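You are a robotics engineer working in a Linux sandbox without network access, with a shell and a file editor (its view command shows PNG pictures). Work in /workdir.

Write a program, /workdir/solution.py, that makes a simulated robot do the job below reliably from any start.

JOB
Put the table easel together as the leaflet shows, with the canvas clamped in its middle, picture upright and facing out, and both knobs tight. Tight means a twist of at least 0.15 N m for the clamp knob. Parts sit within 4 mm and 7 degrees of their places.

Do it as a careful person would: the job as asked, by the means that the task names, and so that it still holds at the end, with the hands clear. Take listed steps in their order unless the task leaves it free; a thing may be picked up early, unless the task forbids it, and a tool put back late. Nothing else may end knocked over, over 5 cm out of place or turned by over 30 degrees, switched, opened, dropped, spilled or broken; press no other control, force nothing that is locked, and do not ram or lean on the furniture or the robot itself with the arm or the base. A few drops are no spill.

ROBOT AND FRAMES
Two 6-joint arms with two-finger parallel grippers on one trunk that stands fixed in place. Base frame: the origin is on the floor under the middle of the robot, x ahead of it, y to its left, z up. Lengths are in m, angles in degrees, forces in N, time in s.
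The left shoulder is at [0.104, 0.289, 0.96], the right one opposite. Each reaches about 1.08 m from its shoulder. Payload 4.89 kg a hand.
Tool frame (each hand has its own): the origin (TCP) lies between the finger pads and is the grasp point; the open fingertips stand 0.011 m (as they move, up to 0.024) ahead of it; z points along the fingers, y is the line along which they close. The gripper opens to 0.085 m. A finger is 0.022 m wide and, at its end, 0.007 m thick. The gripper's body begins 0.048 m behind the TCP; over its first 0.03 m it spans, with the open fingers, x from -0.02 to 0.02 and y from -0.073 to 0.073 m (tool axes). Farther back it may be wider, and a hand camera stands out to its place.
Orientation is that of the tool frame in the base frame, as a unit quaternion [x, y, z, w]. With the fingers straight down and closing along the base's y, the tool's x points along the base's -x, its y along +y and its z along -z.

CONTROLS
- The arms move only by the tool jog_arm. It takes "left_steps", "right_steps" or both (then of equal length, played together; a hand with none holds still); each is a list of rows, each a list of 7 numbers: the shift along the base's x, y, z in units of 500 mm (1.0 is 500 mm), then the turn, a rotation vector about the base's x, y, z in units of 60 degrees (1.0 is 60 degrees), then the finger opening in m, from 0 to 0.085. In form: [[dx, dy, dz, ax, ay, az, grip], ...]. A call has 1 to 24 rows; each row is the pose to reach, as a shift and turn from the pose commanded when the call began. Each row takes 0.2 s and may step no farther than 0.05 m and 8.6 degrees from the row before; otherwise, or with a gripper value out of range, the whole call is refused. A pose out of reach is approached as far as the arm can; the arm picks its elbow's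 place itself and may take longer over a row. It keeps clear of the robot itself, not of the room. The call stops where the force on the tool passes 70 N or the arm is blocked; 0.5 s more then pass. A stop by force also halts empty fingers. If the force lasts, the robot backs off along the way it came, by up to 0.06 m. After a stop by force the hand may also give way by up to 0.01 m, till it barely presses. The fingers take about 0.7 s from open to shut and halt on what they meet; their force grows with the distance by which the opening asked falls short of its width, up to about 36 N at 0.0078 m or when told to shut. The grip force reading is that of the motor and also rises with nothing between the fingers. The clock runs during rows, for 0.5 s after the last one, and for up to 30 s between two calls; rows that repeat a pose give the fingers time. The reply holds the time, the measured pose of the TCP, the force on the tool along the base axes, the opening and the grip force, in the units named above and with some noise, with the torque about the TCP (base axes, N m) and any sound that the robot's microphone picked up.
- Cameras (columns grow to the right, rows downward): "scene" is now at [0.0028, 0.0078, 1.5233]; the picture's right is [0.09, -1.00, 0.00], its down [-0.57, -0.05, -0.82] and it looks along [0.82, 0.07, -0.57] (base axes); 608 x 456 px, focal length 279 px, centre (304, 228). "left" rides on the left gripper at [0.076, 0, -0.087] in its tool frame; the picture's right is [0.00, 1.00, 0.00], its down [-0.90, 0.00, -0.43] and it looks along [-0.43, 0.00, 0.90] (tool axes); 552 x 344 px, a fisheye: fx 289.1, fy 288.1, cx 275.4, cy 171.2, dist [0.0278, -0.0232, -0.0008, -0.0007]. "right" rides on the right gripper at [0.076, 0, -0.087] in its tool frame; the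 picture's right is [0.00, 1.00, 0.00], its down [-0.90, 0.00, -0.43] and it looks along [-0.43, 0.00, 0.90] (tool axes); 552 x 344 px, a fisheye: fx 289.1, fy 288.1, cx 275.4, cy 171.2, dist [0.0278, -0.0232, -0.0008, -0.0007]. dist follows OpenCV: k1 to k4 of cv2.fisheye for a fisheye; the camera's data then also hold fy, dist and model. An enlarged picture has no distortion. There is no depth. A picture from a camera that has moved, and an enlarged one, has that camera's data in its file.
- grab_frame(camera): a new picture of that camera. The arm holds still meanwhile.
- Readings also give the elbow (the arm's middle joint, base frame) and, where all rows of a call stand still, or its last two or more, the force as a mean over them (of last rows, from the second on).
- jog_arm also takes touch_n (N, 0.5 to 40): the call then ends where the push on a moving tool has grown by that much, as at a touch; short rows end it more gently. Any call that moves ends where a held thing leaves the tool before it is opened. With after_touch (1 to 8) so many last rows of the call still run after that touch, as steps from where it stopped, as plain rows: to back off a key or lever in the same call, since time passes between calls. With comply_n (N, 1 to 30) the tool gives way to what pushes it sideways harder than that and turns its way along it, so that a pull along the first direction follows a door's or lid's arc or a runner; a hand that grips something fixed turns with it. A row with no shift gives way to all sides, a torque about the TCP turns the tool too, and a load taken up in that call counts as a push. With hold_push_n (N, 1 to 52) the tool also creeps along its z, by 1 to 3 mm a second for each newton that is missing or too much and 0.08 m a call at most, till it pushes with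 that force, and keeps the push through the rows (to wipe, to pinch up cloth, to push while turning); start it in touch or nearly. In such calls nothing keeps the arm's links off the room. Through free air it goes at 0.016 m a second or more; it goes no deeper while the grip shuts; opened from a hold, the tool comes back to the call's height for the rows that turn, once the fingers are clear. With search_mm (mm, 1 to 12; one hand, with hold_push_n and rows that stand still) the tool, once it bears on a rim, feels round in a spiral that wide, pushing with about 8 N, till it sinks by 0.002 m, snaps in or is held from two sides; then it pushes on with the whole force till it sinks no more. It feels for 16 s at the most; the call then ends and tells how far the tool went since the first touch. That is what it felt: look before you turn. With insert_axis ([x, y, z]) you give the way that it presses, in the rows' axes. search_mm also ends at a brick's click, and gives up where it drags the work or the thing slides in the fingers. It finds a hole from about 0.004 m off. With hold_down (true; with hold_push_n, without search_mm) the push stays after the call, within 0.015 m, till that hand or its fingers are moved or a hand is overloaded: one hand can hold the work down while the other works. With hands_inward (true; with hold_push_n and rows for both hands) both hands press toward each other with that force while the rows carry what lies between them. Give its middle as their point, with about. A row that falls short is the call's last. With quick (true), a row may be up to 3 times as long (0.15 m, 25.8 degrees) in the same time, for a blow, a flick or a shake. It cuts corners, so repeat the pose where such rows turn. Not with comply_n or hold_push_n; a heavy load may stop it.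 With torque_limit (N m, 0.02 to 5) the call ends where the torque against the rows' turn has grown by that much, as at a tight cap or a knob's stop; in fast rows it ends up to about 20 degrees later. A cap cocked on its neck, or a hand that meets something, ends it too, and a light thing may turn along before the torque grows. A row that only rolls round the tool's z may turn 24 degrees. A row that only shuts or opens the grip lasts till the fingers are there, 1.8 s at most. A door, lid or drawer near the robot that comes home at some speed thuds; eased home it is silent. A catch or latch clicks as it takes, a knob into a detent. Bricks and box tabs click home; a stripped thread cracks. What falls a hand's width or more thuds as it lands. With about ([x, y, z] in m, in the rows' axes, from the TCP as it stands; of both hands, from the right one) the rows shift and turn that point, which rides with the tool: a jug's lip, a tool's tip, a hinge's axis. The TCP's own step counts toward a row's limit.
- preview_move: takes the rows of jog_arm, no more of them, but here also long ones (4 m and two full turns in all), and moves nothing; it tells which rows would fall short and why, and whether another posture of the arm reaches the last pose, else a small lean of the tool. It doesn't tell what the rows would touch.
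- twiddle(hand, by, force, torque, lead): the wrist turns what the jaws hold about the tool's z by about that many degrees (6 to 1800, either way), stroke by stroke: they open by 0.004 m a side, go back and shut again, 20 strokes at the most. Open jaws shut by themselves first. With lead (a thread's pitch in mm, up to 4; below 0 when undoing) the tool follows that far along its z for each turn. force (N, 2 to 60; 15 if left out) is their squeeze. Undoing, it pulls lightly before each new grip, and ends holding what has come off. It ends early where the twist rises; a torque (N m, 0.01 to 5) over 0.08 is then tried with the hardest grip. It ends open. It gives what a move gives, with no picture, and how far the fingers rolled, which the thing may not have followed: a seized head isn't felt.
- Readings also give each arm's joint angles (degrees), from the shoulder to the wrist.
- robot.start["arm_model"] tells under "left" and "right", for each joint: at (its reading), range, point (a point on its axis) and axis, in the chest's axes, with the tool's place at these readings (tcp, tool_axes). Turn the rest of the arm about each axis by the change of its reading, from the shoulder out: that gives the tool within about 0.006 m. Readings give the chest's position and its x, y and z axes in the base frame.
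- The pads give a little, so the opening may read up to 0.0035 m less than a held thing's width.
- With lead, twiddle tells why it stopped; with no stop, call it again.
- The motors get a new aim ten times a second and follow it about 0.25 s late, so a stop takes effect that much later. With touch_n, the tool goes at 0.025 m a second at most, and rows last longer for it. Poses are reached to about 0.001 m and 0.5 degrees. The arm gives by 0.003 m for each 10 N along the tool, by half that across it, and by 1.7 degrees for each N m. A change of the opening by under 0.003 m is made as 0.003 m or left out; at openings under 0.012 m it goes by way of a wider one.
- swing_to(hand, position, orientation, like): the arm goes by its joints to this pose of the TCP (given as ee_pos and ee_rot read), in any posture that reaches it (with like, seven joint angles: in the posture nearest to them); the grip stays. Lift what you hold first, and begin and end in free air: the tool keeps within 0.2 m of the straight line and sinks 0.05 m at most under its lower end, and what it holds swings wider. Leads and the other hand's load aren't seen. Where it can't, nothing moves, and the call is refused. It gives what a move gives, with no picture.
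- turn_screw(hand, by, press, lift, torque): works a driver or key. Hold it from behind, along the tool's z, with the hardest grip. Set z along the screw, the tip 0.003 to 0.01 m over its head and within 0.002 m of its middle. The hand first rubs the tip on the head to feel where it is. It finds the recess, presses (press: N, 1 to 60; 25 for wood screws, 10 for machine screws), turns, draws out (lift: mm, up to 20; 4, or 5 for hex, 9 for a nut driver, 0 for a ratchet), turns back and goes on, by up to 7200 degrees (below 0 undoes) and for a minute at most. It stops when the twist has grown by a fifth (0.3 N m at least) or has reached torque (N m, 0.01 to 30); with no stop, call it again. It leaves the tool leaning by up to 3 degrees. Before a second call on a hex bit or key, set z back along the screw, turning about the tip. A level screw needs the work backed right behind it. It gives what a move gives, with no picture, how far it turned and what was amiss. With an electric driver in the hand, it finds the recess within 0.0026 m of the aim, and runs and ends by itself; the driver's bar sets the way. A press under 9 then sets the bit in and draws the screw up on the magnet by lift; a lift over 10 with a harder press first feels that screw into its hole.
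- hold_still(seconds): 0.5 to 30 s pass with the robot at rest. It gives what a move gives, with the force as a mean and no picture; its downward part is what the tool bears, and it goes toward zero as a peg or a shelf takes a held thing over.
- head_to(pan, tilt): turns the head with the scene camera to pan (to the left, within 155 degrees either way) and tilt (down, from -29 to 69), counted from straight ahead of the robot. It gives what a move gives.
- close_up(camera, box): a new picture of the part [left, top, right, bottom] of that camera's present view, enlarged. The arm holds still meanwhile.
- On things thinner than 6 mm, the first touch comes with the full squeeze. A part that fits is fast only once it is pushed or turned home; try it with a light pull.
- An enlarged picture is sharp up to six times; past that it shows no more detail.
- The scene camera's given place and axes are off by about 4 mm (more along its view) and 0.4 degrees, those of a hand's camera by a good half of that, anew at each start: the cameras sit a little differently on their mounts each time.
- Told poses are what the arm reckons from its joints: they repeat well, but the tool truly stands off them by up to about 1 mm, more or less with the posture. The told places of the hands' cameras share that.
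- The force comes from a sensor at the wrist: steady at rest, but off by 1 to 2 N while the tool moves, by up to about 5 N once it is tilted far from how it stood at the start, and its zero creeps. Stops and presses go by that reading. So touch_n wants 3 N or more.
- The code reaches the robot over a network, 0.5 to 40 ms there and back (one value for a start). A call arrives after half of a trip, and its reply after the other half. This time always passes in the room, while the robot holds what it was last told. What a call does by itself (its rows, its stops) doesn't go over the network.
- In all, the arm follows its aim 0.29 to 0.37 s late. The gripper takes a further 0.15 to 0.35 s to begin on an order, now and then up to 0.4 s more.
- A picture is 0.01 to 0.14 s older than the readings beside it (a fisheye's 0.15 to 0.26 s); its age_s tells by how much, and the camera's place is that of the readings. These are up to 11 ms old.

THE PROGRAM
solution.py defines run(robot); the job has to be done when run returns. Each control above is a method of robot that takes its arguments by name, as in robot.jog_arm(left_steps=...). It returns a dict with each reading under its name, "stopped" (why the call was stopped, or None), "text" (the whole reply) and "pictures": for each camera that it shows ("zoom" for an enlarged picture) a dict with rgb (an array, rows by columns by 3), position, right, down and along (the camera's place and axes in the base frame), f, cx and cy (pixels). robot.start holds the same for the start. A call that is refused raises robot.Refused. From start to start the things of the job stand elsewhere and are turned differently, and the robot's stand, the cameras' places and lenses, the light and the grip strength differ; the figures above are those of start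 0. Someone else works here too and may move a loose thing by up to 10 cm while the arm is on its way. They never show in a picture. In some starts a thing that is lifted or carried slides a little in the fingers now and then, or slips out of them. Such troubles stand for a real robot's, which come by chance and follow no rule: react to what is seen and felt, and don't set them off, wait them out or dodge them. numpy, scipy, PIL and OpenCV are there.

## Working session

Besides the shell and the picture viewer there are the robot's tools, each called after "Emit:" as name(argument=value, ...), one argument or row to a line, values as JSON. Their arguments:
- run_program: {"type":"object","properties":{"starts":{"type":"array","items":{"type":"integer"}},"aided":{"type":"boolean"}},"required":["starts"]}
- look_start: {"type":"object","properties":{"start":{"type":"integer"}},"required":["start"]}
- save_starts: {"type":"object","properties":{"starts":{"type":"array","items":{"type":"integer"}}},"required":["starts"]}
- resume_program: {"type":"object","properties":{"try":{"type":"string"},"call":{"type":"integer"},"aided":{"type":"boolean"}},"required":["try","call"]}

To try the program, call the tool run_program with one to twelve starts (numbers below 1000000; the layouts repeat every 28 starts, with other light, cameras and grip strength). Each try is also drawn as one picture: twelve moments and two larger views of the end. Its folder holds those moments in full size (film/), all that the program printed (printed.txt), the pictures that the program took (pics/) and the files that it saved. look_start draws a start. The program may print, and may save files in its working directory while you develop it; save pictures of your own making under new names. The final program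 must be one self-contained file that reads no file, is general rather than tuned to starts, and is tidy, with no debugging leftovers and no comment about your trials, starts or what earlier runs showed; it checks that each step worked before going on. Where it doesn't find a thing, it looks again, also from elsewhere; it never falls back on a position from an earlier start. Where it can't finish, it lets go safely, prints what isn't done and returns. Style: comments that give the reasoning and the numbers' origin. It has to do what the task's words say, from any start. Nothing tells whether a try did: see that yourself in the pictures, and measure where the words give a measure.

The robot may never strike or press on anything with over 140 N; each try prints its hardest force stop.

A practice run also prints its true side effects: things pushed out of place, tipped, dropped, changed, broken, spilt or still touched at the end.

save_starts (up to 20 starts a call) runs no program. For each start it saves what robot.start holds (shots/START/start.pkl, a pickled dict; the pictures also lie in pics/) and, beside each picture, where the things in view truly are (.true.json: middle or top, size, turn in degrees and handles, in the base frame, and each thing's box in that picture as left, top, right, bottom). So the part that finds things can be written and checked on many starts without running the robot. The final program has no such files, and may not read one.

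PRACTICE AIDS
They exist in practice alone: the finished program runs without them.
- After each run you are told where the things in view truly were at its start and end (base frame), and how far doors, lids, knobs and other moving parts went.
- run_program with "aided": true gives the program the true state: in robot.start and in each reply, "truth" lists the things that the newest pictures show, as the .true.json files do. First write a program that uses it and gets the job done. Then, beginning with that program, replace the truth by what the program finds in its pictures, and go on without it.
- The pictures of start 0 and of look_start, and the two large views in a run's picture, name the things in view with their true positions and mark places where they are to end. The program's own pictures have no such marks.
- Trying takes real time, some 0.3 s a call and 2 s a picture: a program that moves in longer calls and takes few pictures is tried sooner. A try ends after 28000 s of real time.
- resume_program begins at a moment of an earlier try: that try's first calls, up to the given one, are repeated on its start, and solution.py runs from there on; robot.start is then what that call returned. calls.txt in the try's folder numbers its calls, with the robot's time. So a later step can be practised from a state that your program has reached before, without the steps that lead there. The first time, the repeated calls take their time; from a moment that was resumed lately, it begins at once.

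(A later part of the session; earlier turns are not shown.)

```bash
cd /workdir/dev; cat s7_handle.py
```

```text
# ---------------------------------------------------------------------------
# Taking parts up and passing them from hand to hand
#
# The easel is too far away for a hand to come at it from above, so the flat
# parts must be held from the front, by faces on which they lie. The hands pass
# each part on until one has it in a grasp that suits its place.
# ---------------------------------------------------------------------------

PLAY = 14 * MM          # how much wider than a part the fingers open round it
LET_GO = 8 * MM         # ... and to leave it
STANDOFFS = (0, 0.012, 0.025, 0.04, 0.06)      # places on a hand's straight way in, m from the grasp
LIFT = 0.035            # frees any part from its holder
# Where a part is out of reach square on: degrees by which the hand may be turned and tipped.
# A standing canvas can tip by 9 degrees in its rack; a lying part can turn on the table.
SKEWS = {True: ([(0, 0)], [(0, -4), (0, 4)], [(0, -7), (0, 7)]),
         False: ([(0, 0)], [(-10, 0), (10, 0)], [(-20, 0), (20, 0)])}


class Grasp:
    """A pinch, and the tool's pose in the part's frame.

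    With askew, the hand is put at that pose instead, wider open, and the closing
    fingers turn the part into the grasp.
    """

    def __init__(self, pinch, tool, cost=0.0, askew=None, play=PLAY, twin=np.eye(4)):
        self.pinch, self.tool, self.cost, self.twin = pinch, tool, cost, twin
        self.entry = tool if askew is None else askew
        self.opening = round(min(WIDE_OPEN, pinch.width + play), 3)

    def balls(self, standoffs=(0,), opening=None):
        """The open hand, in the part's frame."""
        return np.vstack([placed_balls(self.entry @ pose(-standoff * Z),
                                       hand_balls(opening or self.opening))
                          for standoff in standoffs])

    def jam(self):
        """How much wider the part is between the pads' edges as long as it hasn't turned."""
        skew = np.radians(angle(self.tool[:3, 1], self.entry[:3, 1]))
        return self.pinch.width * (1 / np.cos(skew) - 1) + 22 * MM * np.tan(skew)

    def turned(self, twin):
        """The same grasp on a part that is turned into itself."""
        return Grasp(self.pinch, twin @ self.tool, self.cost, twin=twin)


def grasp_at(pinch, spot, approach, closing, bite, cost=0.0):
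    """The grasp whose fingertips reach bite mm past spot (mm), coming along approach."""
    tool = frame(np.array(spot) * MM, approach, closing)
    return Grasp(pinch, tool @ pose((bite * MM - fingertip(pinch.width)) * Z), cost)


def pad_margin(points, tip):
    """How far points (in the tool's frame) lie within the outline of the pads, 22 by 36 mm."""
    depth = tip - points[:, 2]
    return np.min([11 * MM - np.abs(points[:, 0]), depth, 36 * MM - depth], axis=0)


@functools.lru_cache(maxsize=None)
def all_grasps(kind):
    """Grasps all over a kind of part, the surest first."""
    grasps, reach = [], np.linalg.norm(kind.corners - kind.middle, axis=1).max()
    for pinch in kind.pinches:
        tip, half = fingertip(pinch.width), pinch.size / 2
        inset = np.maximum(half - 7 * MM, 0)
        spots = [np.linspace(-h, h, 1 + 2 * round(h / (15 * MM))) if h > 7.5 * MM else (0,)
                 for h in inset]
        centre = apply(inv(pinch.at), kind.middle)
        for x, z, lean, bite in itertools.product(*spots, range(0, 360, 15), (2, 4, 8, 13)):
            tool = pose((x, 0, z)) @ turn(Y, lean) @ pose((bite * MM - tip) * Z)
            touched = pinch.face[pad_margin(apply(inv(tool), pinch.face), tip) > 0]
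            # A wide patch of contact near the part's middle holds it best against turning.
            patch = np.linalg.norm(touched - touched.mean(0), axis=1).mean()
            lever = np.hypot(*(touched.mean(0) - centre)[::2])
            depth = tip - apply(inv(tool), touched.mean(0))[2]
            cost = (0.2 * reach + 0.5 * lever) / (4 * patch) + 4 * MM / depth
            for roll in (0, 180):
                grasp = Grasp(pinch, pinch.at @ tool @ turn(Z, roll), cost)
                shut = grasp.balls(opening=round(pinch.width, 4) + 4 * MM)
                if kind.solids.clearance(shut) > 1.5 * MM:
                    grasps.append(grasp)
    return sorted(grasps, key=lambda grasp: grasp.cost)


def side_by_side(one, other, room):
    """Whether two hands can hold a part at once, and each come from free air and go there."""
    if angle(one.tool[:3, 2], other.tool[:3, 2]) < 55:
        return False
    return all(ball_clearance(staying.balls(), going.balls([standoff])) > room + 4 * standoff ** 2
               for standoff in STANDOFFS for staying, going in ((one, other), (other, one)))


def meeting(rig, part, grasps, count=6000):
    """Where to hold a part for both hands to have it by these grasps, or None.

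    That is low over the front of the board, so that a part that slips stays on the table.
    """
    places = np.tile(np.eye(4), (count, 1, 1))
    places[:, :3, :3] = Rotation.random(count, random_state=RANDOM).as_matrix()
    spots = RANDOM.uniform((-0.11, -0.3, 0.09), (-0.02, 0.05, 0.22), (count, 3))
    places[:, :3, 3] = apply(rig.board.place, spots) - places[:, :3, :3] @ part.kind.middle
    joints = {hand: solve_arm(hand, places @ grasp.tool) for hand, grasp in grasps.items()}
    far = np.abs(spots[:, 1] - apply(inv(rig.board.place), part.middle())[1])
    costs = 10 * spots[:, 2] - 8 * spots[:, 0] + 2 * far + (1 - places[:, 2, 2])
    for hand, grasp in grasps.items():
        costs += strain(joints[hand]) + strain(solve_arm(hand, places @ grasp.tool @ shift(z=-70)))
    solids = rig.solids(but=[part])
    for i in in_order(costs, 150):
        links = [arm_at(hand, joints[hand][i])[1] for hand in grasps]
        hands = [placed_balls(places[i], grasp.balls(STANDOFFS[::4])) for grasp in grasps.values()]
        if (solids.clearance(np.vstack([*links, *hands, placed_balls(places[i], part.kind.balls)]))
                > 25 * MM and ball_clearance(links[0], np.vstack([links[1], hands[1]])) > 25 * MM
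                and ball_clearance(links[1], hands[0]) > 25 * MM):
            return places[i]
    return None


def relay(rig, part, hand, grasp, wanted, count):
    """So many passes, each a (grasp, place), that bring a held part into a wanted grasp; or None."""
    taker, tries = OTHER[hand], 0
    if not wanted[taker if count % 2 else hand]:
        return None
    room = min(6 * MM, 0.1 * part.kind.size.max())
    for option in wanted[taker] if count == 1 else all_grasps(part.kind)[:2500]:
        if not side_by_side(grasp, option, room):
            continue
        later = [] if count == 1 else relay(rig, part, taker, option, wanted, count - 1)
        if later is not None:
            place = meeting(rig, part, {hand: grasp, taker: option})
            if place is not None:
                return [(option, place), *later]
        tries += 1
        if tries > (10 if count == 1 else 150):
            break
    return None


def way_in(part, hand, grasp, solids):
    """Room that the hand has at a grasp on a lying part, and the direction to come in from."""
    tool = part.place @ grasp.entry
    for way in (unit(Z - share * tool[:3, 2]) for share in (0, 1, 100)):
        tools = [moved(tool, way * standoff) for standoff in STANDOFFS]
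        joints = solve_arm(hand, np.array([*tools, moved(tool, LIFT * Z)]))
        if np.isnan(joints).any():
            continue
        coming = np.vstack([placed_balls(T, hand_balls(grasp.opening)) for T in tools])
        room = solids.clearance(np.vstack([coming, placed_balls(tool, hand_balls(grasp.pinch.width))]))
        if (room > 1.5 * MM and solids.clearance(arm_at(hand, joints[0])[1]) > 3 * MM
                and part.kind.solids.clearance(placed_balls(inv(part.place), coming)) > 1.5 * MM):
            return room, way
    return None


def pick_options(rig, part, hand, grasps, skew, most):
    """The best of these grasps that the hand can take where the part lies: (cost, grasp, way).

    skew: by how many degrees the hand is turned about the vertical and tipped toward a pad,
    round the spot under the fingertips.
    """
    if not grasps:
        return []
    tools = part.place @ np.array([grasp.tool for grasp in grasps])
    pivots = tools[:, :3, 3] + 0.015 * tools[:, :3, 2]
    pivots[:, 2] = part.corners()[:, 2].min()
    spins = Rotation.from_rotvec(skew[0] * Z + skew[1] * np.cross(Z, tools[:, :3, 1]), degrees=True)
    tools[:, :3, :3] = spins.as_matrix() @ tools[:, :3, :3]
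    tools[:, :3, 3] = pivots + spins.apply(tools[:, :3, 3] - pivots)
    costs = strain(solve_arm(hand, tools)) + [grasp.cost for grasp in grasps] + 0.5 * tools[:, 2, 2]
    costs += rig.whim * RANDOM.random(len(costs))
    # No finger can get under a part, and no hand can come up from below.
    costs[(np.abs(tools[:, 2, 1]) > 0.6) | (tools[:, 2, 2] > 0.05)] = np.inf
    solids, options = rig.solids(but=[part]), []
    for i in in_order(costs, 2500):
        grasp = Grasp(grasps[i].pinch, grasps[i].tool, 0, inv(part.place) @ tools[i],
                      3 * PLAY if any(skew) else PLAY)
        if solids.clearance(placed_balls(part.place, grasp.balls())) > 1.5 * MM:
            found = way_in(part, hand, grasp, solids)
            if found:
                options.append((costs[i] + max(0, 1 - found[0] / (4 * MM)), grasp, found[1]))
                if len(options) == most:
                    break
    return sorted(options, key=lambda option: option[0])


def choose_pick(rig, part, wanted, most_passes):
    """Grasp, way in and hand for taking the part up, and the fewest passes to follow; or None."""
    standing = np.ptp(part.corners()[:, 2]) > 0.1
    for skews in SKEWS[standing]:
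        direct = [(*option, hand) for hand in SIDE for skew in skews
                  for option in pick_options(rig, part, hand, wanted[hand], skew, 5)]
        if direct:
            return *min(direct, key=lambda option: option[0])[1:], []
        if not most_passes:
            break
        options = {hand: sorted((option for skew in skews for option in
                                 pick_options(rig, part, hand, all_grasps(part.kind), skew, 40)),
                                key=lambda option: option[0]) for hand in SIDE}
        for count, hand in itertools.product(range(1, most_passes + 1), SIDE):
            for _, grasp, way in options[hand][:40 if count == 1 else 4]:
                passes = relay(rig, part, hand, Grasp(grasp.pinch, grasp.tool), wanted, count)
                if passes:
                    return grasp, way, hand, passes
    return None


def judge_hold(part, solids, hand, pinch, roll, numbers):
    """The cost of a hold and its grasp. What isn't feasible costs the more the farther it is from it.

    numbers: where on the pinch the fingertips are (mm, twice); by how many degrees the hand is
    turned about the vertical, leant over, and tipped toward a pad.
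    """
    at, tip, back = part.place @ pinch.at, fingertip(pinch.width), inv(part.place)
    spot, normal = apply(at, np.array([numbers[0], 0, numbers[1]]) * MM), roll * at[:3, 1]
    spin = Rotation.from_euler("ZYX", numbers[2:], degrees=True).as_matrix()
    tool = frame(spot, -Z, normal) @ pose(axes=spin) @ pose(-tip * Z)
    q = solve_arm(hand, tool)
    if np.isnan(q).any():
        return np.inf, None
    faces = [apply(inv(tool) @ at, pinch.face + side * pinch.width / 2 * Y) for side in (-1, 1)]
    bite = min(pad_margin(face, tip).max() for face in faces)
    if bite <= 0:
        return np.inf, None
    square = frame(spot, tool[:3, 2] - normal * (tool[:3, 2] @ normal), normal) @ pose(-tip * Z)
    spanned = 2 * max(np.abs(face[pad_margin(face, tip) > 0, 1]).max() for face in faces)
    grasp = Grasp(pinch, back @ square, 0, back @ tool, spanned - pinch.width + PLAY)
    shut = placed_balls(tool, hand_balls(pinch.width))
    room = min(solids.clearance(np.vstack([placed_balls(part.place, grasp.balls()), shut])),
               part.kind.solids.clearance(grasp.balls()),
               solids.clearance(arm_at(hand, q)[1]) / 2)
    skew, lever = angle(tool[:3, 1], normal), np.linalg.norm(spot - part.middle())
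    return (strain(q) + (skew / 25) ** 2 + 10 * lever + 2 * np.exp(-(bite - 3 * MM) / (2.5 * MM))
            + 2 * np.exp(min(10, -(room - 2 * MM) / (1.5 * MM)))), grasp


def any_hold(rig, part):
    """Grasp, way in and hand for a part that lies so awkwardly that it is first to be moved.

    Holds are drawn at random, and the best ones are varied by less and less.
    """
    pinches = [pinch for pinch in part.kind.pinches if abs((part.place @ pinch.at)[2, 1]) < 0.7]
    solids, judged, drawn = rig.solids(but=[part]), [], []
    for k in range(6000):
        pinch = pinches[k % len(pinches)]
        numbers = RANDOM.uniform(-1, 1, 5) * (*(pinch.size / 2 / MM + 10), 45, 70, 15)
        drawn.append((RANDOM.choice(list(SIDE)), pinch, RANDOM.choice((-1, 1)), numbers))
    for spread in np.geomspace(4, 0.5, 8):
        judged += [(*judge_hold(part, solids, *hold), hold) for hold in drawn]
        judged = sorted(judged, key=lambda entry: entry[0])[:20]
        drawn = [(*hold[:3], hold[3] + spread * RANDOM.normal(size=5) * (1, 1, 2, 2, 2))
                 for _, _, hold in judged for _ in range(15)]
    for cost, grasp, (hand, *_) in judged:
        found = cost < 12 and way_in(part, hand, grasp, solids)
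        if found:
            return grasp, found[1], hand
    raise Setback(f"no grasp for the {part.kind.name}")


def take(rig, hand, part, grasp):
    """Shuts the fingers on the part and checks by their opening that they have it."""
    rig.set_fingers(hand, 0)
    if not -4.5 * MM < rig.width(hand) - grasp.pinch.width < 6 * MM + grasp.jam():
        rig.set_fingers(hand, grasp.opening)
        return False
    # The pads square the part up and centre it; only its place along them is as it was seen.
    error = inv(grasp.entry) @ inv(part.place) @ rig.tool(hand)
    slide = pose(error[:3, 3] * (1, 0, 1)) @ turn(Y, rotation_between(np.eye(4), error)[1])
    part.hand, part.grasp = hand, Grasp(grasp.pinch, grasp.tool @ slide)
    return True


def see_lying(rig, hand, part, near, mm):
    """Fits a part that lies on the table to a picture from the hand. False if it isn't there."""
    corners = part.corners()
    view = rig.snap(hand, np.clip(np.vstack([corners + 0.012, corners - 0.012]),
                                  near - 0.11, near + 0.11))
    before = part.place
    reach = np.linalg.norm(part.kind.corners - part.kind.middle, axis=1).max()
    fit([view], [part], rig.seen(), [Doubt([part], (mm, mm, 0.7), (0.5, 0.5, mm * MM / reach * 40))])
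    share, count = support([view], [part], rig.seen())
    if share < 0.45 or count < 20:
        part.place = before
        return False
    return True


def pick_up(rig, part, wanted, most_passes):
    """Takes the part up. Returns the passes that are planned for it, or None if there is no plan."""
    grasp, way, hand, passes = (choose_pick(rig, part, wanted, most_passes)
                                or (*any_hold(rig, part), None))
    above = moved(part.place @ grasp.entry, way * STANDOFFS[-1])
    make_way(rig, hand, above)
    rig.ready_fingers(hand, grasp.opening)
    rig.travel(hand, above)
    if not see_lying(rig, hand, part, (part.place @ grasp.entry)[:3, 3], 3):
        raise Setback(f"the {part.kind.name} isn't where it was")
    part.rested = part.place
    rig.glide(hand, moved(part.place @ grasp.entry, way * STANDOFFS[2]))
    if rig.glide(hand, part.place @ grasp.entry, 3, touch_n=5) or not take(rig, hand, part, grasp):
        rig.glide(hand, moved(rig.tool(hand), way * STANDOFFS[-1]))
        raise Setback(f"the {hand} hand didn't get the {part.kind.name}")
    if rig.glide(hand, moved(rig.tool(hand), LIFT * Z), 5):
        raise Setback(f"the lift of the {part.kind.name} was stopped")
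    excess = rig.width(hand) - grasp.pinch.width
    if min(excess, grasp.jam()) > 1.5 * MM and part.kind is not CANVAS:
        # Friction keeps a broad part askew. That hold only serves to move it to a better place.
        askew = between(grasp.tool, grasp.entry, min(1, excess / grasp.jam()))
        part.grasp = part.grasp.turned(askew @ inv(grasp.tool))
        return None
    return passes


def make_way(rig, hand, tool):
    """Parks the other arm if it stands near where this one is or is to go."""
    both = np.vstack([rig.body(hand), rig.body(hand, solve_arm(hand, tool))])
    if ball_clearance(both, rig.body(OTHER[hand])) < 0.06:
        rig.park(OTHER[hand])


def held_doubt(rig, part, mm, degrees):
    """A held part can slide along the pads and turn between them, and hardly otherwise."""
    pads = rig.tool(part.hand) @ pose((fingertip(part.grasp.pinch.width) - 10 * MM) * Z)
    return Doubt([part], (mm, 0.7, mm), (0.7, degrees, 0.7), pads)


def see_held(rig, part, views, mates=(), doubts=()):
    """Fits a held part, and the things that it is to meet, to the views."""
    things, world = [part, *mates], rig.seen()
    start = [(member, member.place) for member in world + views]
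    results = []
    for mm, degrees in ((2, 2), (7, 9)):
        for member, place in start:
            member.place = place
        for doubt in doubts:
            doubt.step = np.zeros(6)
        fit(views, things, world, [held_doubt(rig, part, mm, degrees), *doubts])
        results.append((support(views, [part], world)[0], [member.place for member, _ in start]))
        if results[-1][0] > 0.7:
            break
    share, places = max(results, key=lambda result: result[0])
    for (member, _), place in zip(start, places):
        member.place = place
    part.grasp = Grasp(part.grasp.pinch, inv(part.place) @ rig.tool(part.hand))
    return share


def hand_over(rig, part, grasp, place):
    """Passes the part to the other hand, unless it has slid so that the hands would meet."""
    giver, taker = part.hand, OTHER[part.hand]
    make_way(rig, giver, place @ part.grasp.tool)
    rig.travel(giver, place @ part.grasp.tool)
    rig.ready_fingers(taker, grasp.opening)
    rig.travel(taker, part.place @ grasp.tool @ pose(-STANDOFFS[-1] * Z))
    views = [rig.snap(hand, np.vstack([part.corners(), cube(part.middle(), 25)]))
             for hand in (taker, giver)]
    if see_held(rig, part, views, doubts=[camera_doubt(views[1])]) < 0.5:
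        raise Setback(f"the {part.kind.name} isn't seen in the fingers")
    if not side_by_side(part.grasp, grasp, 0):
        return
    rig.glide(taker, part.place @ grasp.tool @ pose(-STANDOFFS[-1] * Z), rest=0)
    given = part.grasp
    if rig.glide(taker, part.place @ grasp.tool, 3, touch_n=5) or not take(rig, taker, part, grasp):
        rig.glide(taker, rig.tool(taker) @ pose(-STANDOFFS[-1] * Z))
        raise Setback(f"the {taker} hand didn't get the {part.kind.name}")
    rig.set_fingers(giver, given.opening)
    rig.glide(giver, rig.aim[giver] @ pose(-STANDOFFS[-1] * Z), 10)


def resting_places(rig, part, most):
    """Free patches of the board on which a held part can be laid, as flat as the grasp allows."""
    hand, kind, count = part.hand, part.kind, 12000
    ground = Ground(rig.board.place, [thing for thing in rig.seen() if thing is not part])
    spots = RANDOM.uniform((-0.13, -0.36), (0.05, 0.3), (count, 2))
    places = ground.lay(kind, spots, lying_spins(kind, count))
    joints = solve_arm(hand, places @ part.grasp.tool)
    heights = (places[:, :3, :3] @ kind.middle + places[:, :3, 3])[:, 2]
    costs = strain(joints) + strain(solve_arm(hand, shift(z=40) @ places @ part.grasp.tool))
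    solids, others = rig.solids(), rig.solids(but=[rig.board, rig.room])
    opening = part.grasp.pinch.width + LET_GO
    free = (places[i] for i in in_order(costs + 200 * heights, count)
            if others.clearance(placed_balls(places[i], kind.balls)) > 30 * MM
            and solids.clearance(rig.body(hand, joints[i], opening, load=False)) > MM)
    return list(itertools.islice(free, most))


def set_down(rig, part, wanted=None):
    """Lays a held part down, if it can be done so that a wanted grasp is within easy reach."""
    hand, places = part.hand, resting_places(rig, part, 15)
    if not places:
        raise Setback(f"no room to lay the {part.kind.name} down")
    handy = (place for passes in (0, 1) for place in places
             if wanted and choose_pick(rig, Thing(part.kind, place), wanted, passes))
    tool = next(handy, places[0]) @ part.grasp.tool
    make_way(rig, hand, shift(z=40) @ tool)
    rig.travel(hand, shift(z=40) @ tool)
    rig.glide(hand, shift(z=12) @ tool, 3, touch_n=6)
    rig.glide(hand, shift(z=-10) @ tool, 1, touch_n=4)
    let_go(rig, part)


def let_go(rig, part):
    hand, part.hand, part.rested = part.hand, None, part.place
    open_and_leave(rig, hand)


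def open_and_leave(rig, hand):
    rig.set_fingers(hand, rig.width(hand) + LET_GO)
    rig.glide(hand, rig.aim[hand] @ shift(z=-40), 8)


def suits(grasp, wanted):
    """Whether a grasp is near enough to one of those wanted."""
    gaps = (gap(grasp.tool, other.tool) for other in wanted)
    return any(distance < 6 * MM and degrees < 9 for distance, degrees in gaps)


def fetch(rig, part, wanted):
    """Brings the part into one of the grasps that are wanted for either hand.

    A part that lies awkwardly is first laid down in a better place. For a small round part
    that is also surer than a second pass.
    """
    most, passes = 1 if part.kind.round else 3, []
    for _ in range(9):
        if not part.hand:
            passes = pick_up(rig, part, wanted, most)
        giver = part.hand
        if passes is not None:
            if suits(part.grasp, wanted[giver]):
                return
            if not (passes and side_by_side(part.grasp, passes[0][0], MM)):
                plans = (relay(rig, part, giver, part.grasp, wanted, 1 + more) for more in range(most))
                passes = next(filter(None, plans), None)
        if passes:
            hand_over(rig, part, *passes[0])
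            passes = passes[1:] if part.hand != giver else []
        elif part.kind is CANVAS:           # laid flat, it couldn't be taken again
            break
        else:
            set_down(rig, part, wanted)
            locate(rig, part, part.place)
            most = 3
    raise Setback(f"the {part.kind.name} can't be brought into a useful grasp")
```

```bash
cd /workdir/dev; cat s3_arm.py s4_vision.py
```

```text
# ---------------------------------------------------------------------------
# The arms: lengths from robot.start["arm_model"], outlines from pictures of one
# hand taken by the other. Joint angles are the six that move, in degrees.
# ---------------------------------------------------------------------------

OTHER = {"left": "right", "right": "left"}
SIDE = {"left": 1, "right": -1}
UPPER_ARM, FOREARM, WRIST_OUT, WRIST_ON, WRIST_TO_TCP = 0.425, 0.392, 0.134, 0.100, 0.242
WIDE_OPEN = 0.085
# The joints' ranges, less a reserve; the elbow never quite straight, the wrist never flipped.
JOINT_LOW = np.array([-80, -40, 13, -40, 12, -171])
JOINT_HIGH = np.array([80, 100, 155, 255, 161, 171])


def arm_root(hand):
    return np.array([0.06, SIDE[hand] * 0.42, 0.96])


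def solve_arm(hand, T):
    """Joint angles for tool poses (..., 4, 4); NaN where the arm can't take the pose."""
    side, x, z = SIDE[hand], T[..., :3, 0], T[..., :3, 2]
    wrist = T[..., :3, 3] - WRIST_TO_TCP * z - arm_root(hand)
    with np.errstate(invalid="ignore"):
        heading = (np.arctan2(wrist[..., 1], wrist[..., 0])
                   + side * np.arcsin(WRIST_OUT / np.hypot(wrist[..., 0], wrist[..., 1])))
        ahead = np.stack([np.cos(heading), np.sin(heading), 0 * heading], -1)
        q5 = np.arccos(-side * (z * np.cross(Z, ahead)).sum(-1))
        pitch = np.arctan2((z * ahead).sum(-1), z[..., 2]) - np.pi / 2
        link = np.sin(pitch)[..., None] * ahead + np.cos(pitch)[..., None] * Z
        far, high = ((wrist - WRIST_ON * link) * ahead).sum(-1), (wrist - WRIST_ON * link)[..., 2]
        q3 = np.arccos((far ** 2 + high ** 2 - UPPER_ARM ** 2 - FOREARM ** 2)
                       / (2 * UPPER_ARM * FOREARM))
    q2 = np.arctan2(far, high) - np.arctan2(FOREARM * np.sin(q3), UPPER_ARM + FOREARM * np.cos(q3))
    q4 = (q2 + q3 + np.pi / 2 - pitch + 1.3) % (2 * np.pi) - 1.3
    q6 = -side * np.arctan2((x * np.cross(link, z)).sum(-1), -(x * link).sum(-1))
    q = np.degrees(np.stack([-side * heading, q2, q3, q4, q5, q6], -1))
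    return np.where(((q >= JOINT_LOW) & (q <= JOINT_HIGH)).all(-1, keepdims=True), q, np.nan)


def strain(q):
    """Grows as joints near their ends or a singular posture; infinite out of reach."""
    reserve = np.minimum(q - JOINT_LOW, JOINT_HIGH - q)
    return np.nan_to_num((np.maximum(0, 1 - reserve / 25) ** 2).sum(-1), nan=np.inf)


def arm_at(hand, q):
    """The tool's pose at these joint angles, and balls round the links with 5 mm to spare."""
    side = SIDE[hand]
    q1, q2, q3, q4, q5, q6 = np.radians(q)
    ahead = np.array([np.cos(q1), -side * np.sin(q1), 0])
    inward = np.array([-np.sin(q1), -side * np.cos(q1), 0])

    def leaning(from_vertical):
        return np.sin(from_vertical) * ahead + np.cos(from_vertical) * Z

    link = leaning(q2 + q3 - q4 + np.pi / 2)
    elbow = arm_root(hand) + UPPER_ARM * leaning(q2)
    forearm_end = elbow + FOREARM * leaning(q2 + q3)
    corner = forearm_end + WRIST_OUT * inward
    wrist = corner + WRIST_ON * link
    z = np.sin(q5) * leaning(q2 + q3 - q4 + np.pi) + np.cos(q5) * inward
    x = -np.cos(q6) * link + side * np.sin(q6) * np.cross(z, link)
    capsules = [(arm_root(hand) + 0.138 * inward, elbow + 0.138 * inward, 0.068, 6),
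                (elbow, forearm_end, 0.052, 10),
                (forearm_end, forearm_end, 0.069, 1),
                (forearm_end - 0.02 * inward, corner, 0.047, 5),
                (corner - 0.025 * link, wrist, 0.047, 4),
                (wrist - 0.025 * z, wrist + 0.08 * z, 0.045, 4)]
    balls = np.vstack([np.linspace([*a, radius], [*b, radius], n) for a, b, radius, n in capsules])
    return pose(wrist + WRIST_TO_TCP * z, np.column_stack([x, np.cross(z, x), z])), balls


def fingertip(opening):
    """How far the fingertips stand ahead of the TCP: they swing on links 57 mm long."""
    return 0.011 + 0.055 * (np.sqrt(1 - (opening / 0.1143 - 0.0876) ** 2) - 0.755)


@functools.lru_cache(maxsize=None)
def hand_balls(opening):
    """Balls that fill the gripper and its camera at this opening, in the tool's frame."""
    tip, half, share = fingertip(opening) / MM, opening / 2 / MM, opening / WIDE_OPEN
    finger = [(x, half + 3.5, tip - z, 3.5) for x in (-7.5, 0, 7.5) for z in (3.5, 11, 18, 26, 34)]
    finger += [(x, half + y, tip - 1.2, 1.2) for x in (-9.8, 9.8) for y in (1.2, 5.8)]
    finger += [(x, half + 8.5, tip - z, 5.5) for x in (-3, 3) for z in (12, 21, 30)]
    for x in (-1, 1):
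        finger += list(np.linspace((7 * x, half + 15 + 8 * share, tip - 48, 9),
                                   (8 * x, 60 + 5 * share, -72 - 18 * share, 10), 5))
        finger += list(np.linspace((11 * x, half + 8, tip - 45, 7), (13 * x, 14, -78, 7), 4))
    body = [(0, 0, -69, 20), (0, 24, -88, 22), (0, -24, -88, 22), (0, 0, -132, 41), (0, 0, -155, 41),
            (82, 0, -105, 20), (55, 0, -119, 10), (-44, 8, -103, 18), (-44, -8, -103, 18)]
    return np.vstack([finger, np.array(finger) * (1, -1, 1, 1), body]) * MM


def padded(balls, share):
    """The hand's balls with room to spare, the more the farther they are from the TCP."""
    return np.column_stack([balls[:, :3], balls[:, 3] + share * np.linalg.norm(balls[:, :3], axis=1)])
# ---------------------------------------------------------------------------
# Seeing: the edges of the known shapes are fitted to enlarged pictures
# ---------------------------------------------------------------------------

class Thing:
    """A part in the room. While a hand holds it, grasp is the tool's pose in the part's frame."""

    def __init__(self, kind, place=None):
        self.kind, self.place = kind, place
        self.hand = self.grasp = None
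        self.rested = place                 # where it last lay
        self.seat = None                    # its seat in the easel, once it is in it

    def middle(self):
        return apply(self.place, self.kind.middle)

    def corners(self):
        return apply(self.place, self.kind.corners)

    def entry(self, starts, ends):
        back = inv(self.place)
        return self.kind.shape.entry(apply(back, starts), apply(back, ends))

    def edges(self, eye):
        points, tangents = self.kind.shape.edges(apply(inv(self.place), eye))
        return apply(self.place, points), tangents @ self.place[:3, :3].T


def camera_pose(picture):
    axes = np.column_stack([picture["right"], picture["down"], picture["along"]])
    return pose(picture["position"], Rotation.from_matrix(axes).as_matrix())


class View:
    """An enlarged (hence undistorted) picture, and where the robot's own body was in it."""

    def __init__(self, camera, picture, correction, robot_balls):
        self.camera, self.robot_balls = camera, robot_balls
        self.place = camera_pose(picture) @ correction
        self.focal = picture["f"]
        self.centre = np.array([picture["cx"], picture["cy"]]) - 0.5
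        self.rgb = np.asarray(picture["rgb"])[..., :3].astype(np.float32)
        # The root makes edges in shade count about as much as edges in the light.
        self.tones = cv2.GaussianBlur(np.sqrt(self.rgb + 8), (0, 0), 0.8)
        self.size = np.array(self.rgb.shape[1::-1])
        step = self.tones[:, 2:] - self.tones[:, :-2]
        self.grain = max(0.03, np.median(np.linalg.norm(step, axis=2)))

    def project(self, points):
        """Pixels and depths of points."""
        local = apply(inv(self.place), points)
        depth = np.maximum(local[..., 2], 1e-4)
        return local[..., :2] / depth[..., None] * self.focal + self.centre, depth

    def shows(self, points, things):
        """Which of the points are in the picture and hidden by neither robot nor things."""
        pixels, depth = self.project(points)
        shown = (depth > 0.03) & (pixels > 4).all(1) & (pixels < self.size - 5).all(1)
        shown[shown] = in_sight(self.place[:3, 3], points[shown], things, self.robot_balls)
        return shown

    def sample(self, image, pixels):
        pixels = pixels.astype(np.float32)
        return cv2.remap(image, pixels[..., 0], pixels[..., 1], cv2.INTER_LINEAR,
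                         borderMode=cv2.BORDER_REPLICATE)


def in_sight(eye, points, things, robot_balls):
    free = ~balls_hide(robot_balls, eye, points)
    for thing in things:
        if free.any():
            free[free] = thing.entry(eye, points[free]) == 1
    return free


class Doubt:
    """How far some things, or the cameras of some views, may be off.

    mm and degrees are standard deviations along and about the axes of `about`
    (for cameras: their own). The fit finds step, in units of these.
    """

    def __init__(self, members, mm, degrees, about=None):
        self.members = members
        self.sigma = np.r_[np.ones(3) * mm * MM, np.ones(3) * np.radians(degrees)]
        self.step = np.zeros(6)
        self.slight = np.median(mm) <= 0.5 and np.max(degrees) <= 0.3      # needs no search
        self.of_camera = isinstance(members[0], View)
        if not self.of_camera:
            about = pose(members[0].middle()) if about is None else about
            self.about = frame(about[:3, 3], about[:3, 2], about[:3, 1])    # rid of rounding errors

    def motion(self):
        return twist(self.step * self.sigma)

    def narrow(self, mm, degrees):
        """Takes on a smaller size, so that the next fit hands the motion on to other doubts."""
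        sigma = np.r_[np.ones(3) * mm * MM, np.ones(3) * np.radians(degrees)]
        self.step, self.sigma = self.step * self.sigma / sigma, sigma

    def advance(self, step):
        before = inv(self.motion())
        self.step = self.step + step
        for member in self.members:
            if self.of_camera:
                member.place = member.place @ before @ self.motion()
            else:
                member.place = self.about @ self.motion() @ before @ inv(self.about) @ member.place

    def effect(self, view, thing, points, slopes):
        """Pixels by which a unit step moves the thing's edge points across their edges."""
        if (view if self.of_camera else thing) not in self.members:
            return np.zeros((len(points), 6))
        about, sign = (view.place, -1) if self.of_camera else (self.about, 1)
        slopes = slopes @ about[:3, :3]
        return sign * np.hstack([slopes, np.cross(apply(inv(about), points), slopes)]) * self.sigma


def camera_doubt(view):
    """What is left after calibration. Along the view it also stands for errors in the parts' sizes."""
    return Doubt([view], (0.5, 0.5, 1.5), 0.1)


class Marks:
    """For the visible edge points of things: the picture's edges that lie across from them."""

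    PER_POINT = 4

    def __init__(self, views, things, world, doubts, spread):
        found = [self.of(view, thing, world, doubts, spread) for view in views for thing in things]
        found = [columns for columns in found if columns]
        empty = [np.zeros((0, n)) for n in (6 * len(doubts), self.PER_POINT, self.PER_POINT, 1)]
        self.effect, self.offset, self.weight, self.per_mm = map(np.vstack, zip(empty, *found))
        # Which points belong together, being of one thing in one view.
        self.group = np.repeat(np.arange(len(found)), [len(columns[0]) for columns in found])

    def of(self, view, thing, world, doubts, spread):
        points, tangents = thing.edges(view.place[:3, 3])
        pixels, depth = view.project(points)
        run = view.project(points + tangents * MM)[0] - pixels
        length = np.linalg.norm(run, axis=1)
        # About one point for each 5 px of edge.
        keep = np.diff(np.cumsum(np.minimum(length / 5, 1)) // 1, prepend=0) > 0
        keep[keep] = view.shows(points[keep], world)
        if not keep.any():
            return None
        points, pixels, depth, run = points[keep], pixels[keep], depth[keep], unit(run[keep])
        across = run[:, ::-1] * (1, -1)
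        slopes = np.column_stack([across * view.focal, -((pixels - view.centre) * across).sum(1)])
        slopes = slopes / depth[:, None] @ view.place[:3, :3].T
        effect = np.hstack([doubt.effect(view, thing, points, slopes) for doubt in doubts]
                           + [np.zeros((len(points), 0))])

        reach = np.clip(spread * np.linalg.norm(effect, axis=1), 0, 60)[:, None] + 5
        offsets = np.arange(-int(reach.max()) - 2, int(reach.max()) + 3.0)
        line = pixels[:, None] + offsets[:, None] * across[:, None]
        tones = sum(view.sample(view.tones, line + aside * run[:, None]) for aside in (-2, 0, 2)) / 3
        change = np.linalg.norm(tones[:, 2:] - tones[:, :-2], axis=2)
        before, at, after = change[:, :-2], change[:, 1:-1], change[:, 2:]
        # Peaks of the change, placed between pixels by a parabola. The faint halo
        # that sharpening leaves beside a strong edge is no edge of its own.
        offset = offsets[2:-2] + 0.5 * (before - after) / np.minimum(before - 2 * at + after, -1e-6)
        nearby = cv2.dilate(at, np.ones((1, 7), np.uint8))
        peak = (at >= before) & (at > after) & (at > 0.3 * nearby) & (np.abs(offsets[2:-2]) <= reach)
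        weight = np.where(peak, at ** 2 / (at ** 2 + (3 * view.grain) ** 2), 0)
        best = np.argsort(-weight * np.sqrt(at) / (1 + (offset / reach) ** 2), 1)[:, :self.PER_POINT]
        return (effect, np.take_along_axis(offset, best, 1), np.take_along_axis(weight, best, 1),
                (view.focal * MM / depth)[:, None])

    def nearness(self, moves, blur):
        """How well each edge point, moved by so many pixels, meets each of its marks."""
        return self.weight * np.exp(-0.5 * ((self.offset - moves[..., None]) / blur) ** 2)

    def refine(self, step, so_far, blur):
        """One round of least squares on the nearest marks, held back by the doubts' sizes."""
        near = self.nearness(self.effect @ step, blur)
        target = np.take_along_axis(self.offset, near.argmax(1)[:, None], 1)[:, 0]
        # Neighbouring points share their errors, so each counts as if it were 1.5 px unsure.
        weighted = self.effect * near.max(1)[:, None] / 1.5 ** 2
        return np.linalg.solve(weighted.T @ self.effect + np.eye(len(step)),
                               weighted.T @ target - so_far)

    def search(self, so_far, start, anew):
        """The step that fits best, among many that are drawn round start.

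        Only the points picked by anew are matched afresh; the steps are drawn as widely
        as the doubts and the other points' matches allow.
        """
        kept = self.effect * (self.nearness(self.effect @ start, 1.5).max(1) * ~anew)[:, None] / 1.5 ** 2
        spread = np.linalg.cholesky(np.linalg.inv(kept.T @ self.effect + np.eye(len(start))))
        freedom = self.effect[anew] @ spread
        blur = max(2.0, 0.2 * np.median(np.linalg.norm(freedom, axis=1)))
        # A false match is mostly far off in one or two ways and right in the others.
        ways = np.linalg.svd(freedom, full_matrices=False)[2][:6] @ spread.T
        size = 1200, len(ways)
        steps = start + RANDOM.normal(size=size) * 2.2 * RANDOM.random(size) ** 2 @ ways
        steps[0] = start
        some = np.flatnonzero(anew)[::1 + anew.sum() // 300]
        moves = steps @ self.effect[some].T
        scores = (self.weight[some] / (1 + ((self.offset[some] - moves[..., None]) / blur) ** 2)).max(2)
        scores, results = scores.sum(1), [start]
        for _ in range(12 if anew.all() else 6):
            step = steps[scores.argmax()]
            scores[np.abs(moves - moves[scores.argmax()]).max(1) < 2 * blur] = 0    # much the same step
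            for width in np.geomspace(1.5 * blur, 1.2, 8):
                step = self.refine(step, so_far, np.where(anew, width, min(width, 1.5))[:, None])
            results.append(step)
        return max(results, key=lambda step: self.nearness(self.effect @ step, 1.2).max(1).sum()
                   - 0.5 * ((step + so_far) ** 2).sum())


def fit(views, things, world, doubts):
    """Moves the doubts' members until the things' edges lie on the pictures' edges.

    The doubts are first searched one by one, in their order, then refined together.
    A camera is searched on the things whose own search isn't still to come.
    """
    loose = [thing for doubt in doubts if not doubt.of_camera and not doubt.slight
             for thing in doubt.members]
    for doubt in doubts:
        if doubt.slight:
            continue
        if doubt.of_camera:
            marks = Marks(doubt.members, [t for t in things if t not in loose], world, [doubt], 3)
        else:
            marks = Marks(views, doubt.members, world, [doubt], 3)
            loose = [thing for thing in loose if thing not in doubt.members]
        if len(marks.effect) >= 10:
            doubt.advance(marks.search(doubt.step, np.zeros(6), marks.group >= 0))
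    refine(views, things, world, doubts)
    for enough in (0.85, 0.7, 0.7) if len(views) > 1 else ():
        if reconsider(views, things, world, doubts, enough):
            refine(views, things, world, doubts)


def reconsider(views, things, world, doubts, enough):
    """Undoes false matches: what fits a view less than enough is matched afresh, the rest staying.

    False matches can prop each other up, so that is done for all at once and for each alone.
    Tells whether anything was moved.
    """
    marks = Marks(views, things, world, doubts, 2)
    so_far = np.concatenate([doubt.step for doubt in doubts])
    step = 0 * so_far
    near = marks.nearness(marks.effect @ step, 1.5).max(1)
    poor = [group for group in np.unique(marks.group) if near[marks.group == group].mean() < enough]
    for groups in [poor, *poor] if len(poor) > 1 else poor:
        step = marks.search(so_far, step, np.isin(marks.group, groups))
    for doubt, part in zip(doubts, step.reshape(-1, 6)):
        doubt.advance(part)
    return step.any()


def refine(views, things, world, doubts):
    for blurs in ((4, 3, 2.5, 2), (2, 1.5, 1.2, 1, 1)):
        marks = Marks(views, things, world, doubts, 0.3)
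        so_far = np.concatenate([doubt.step for doubt in doubts])
        step = 0 * so_far
        for blur in blurs:
            step = marks.refine(step, so_far, blur)
        for doubt, part in zip(doubts, step.reshape(-1, 6)):
            doubt.advance(part)


def support(views, things, world):
    """The share of the things' visible edge points that the pictures bear out, and their number."""
    marks = Marks(views, things, world, [], 0)
    near = marks.nearness(np.zeros(len(marks.offset)), np.maximum(1.2, 0.4 * marks.per_mm))
    return (near.max(1).mean() if len(near) else 0.0), len(near)
```

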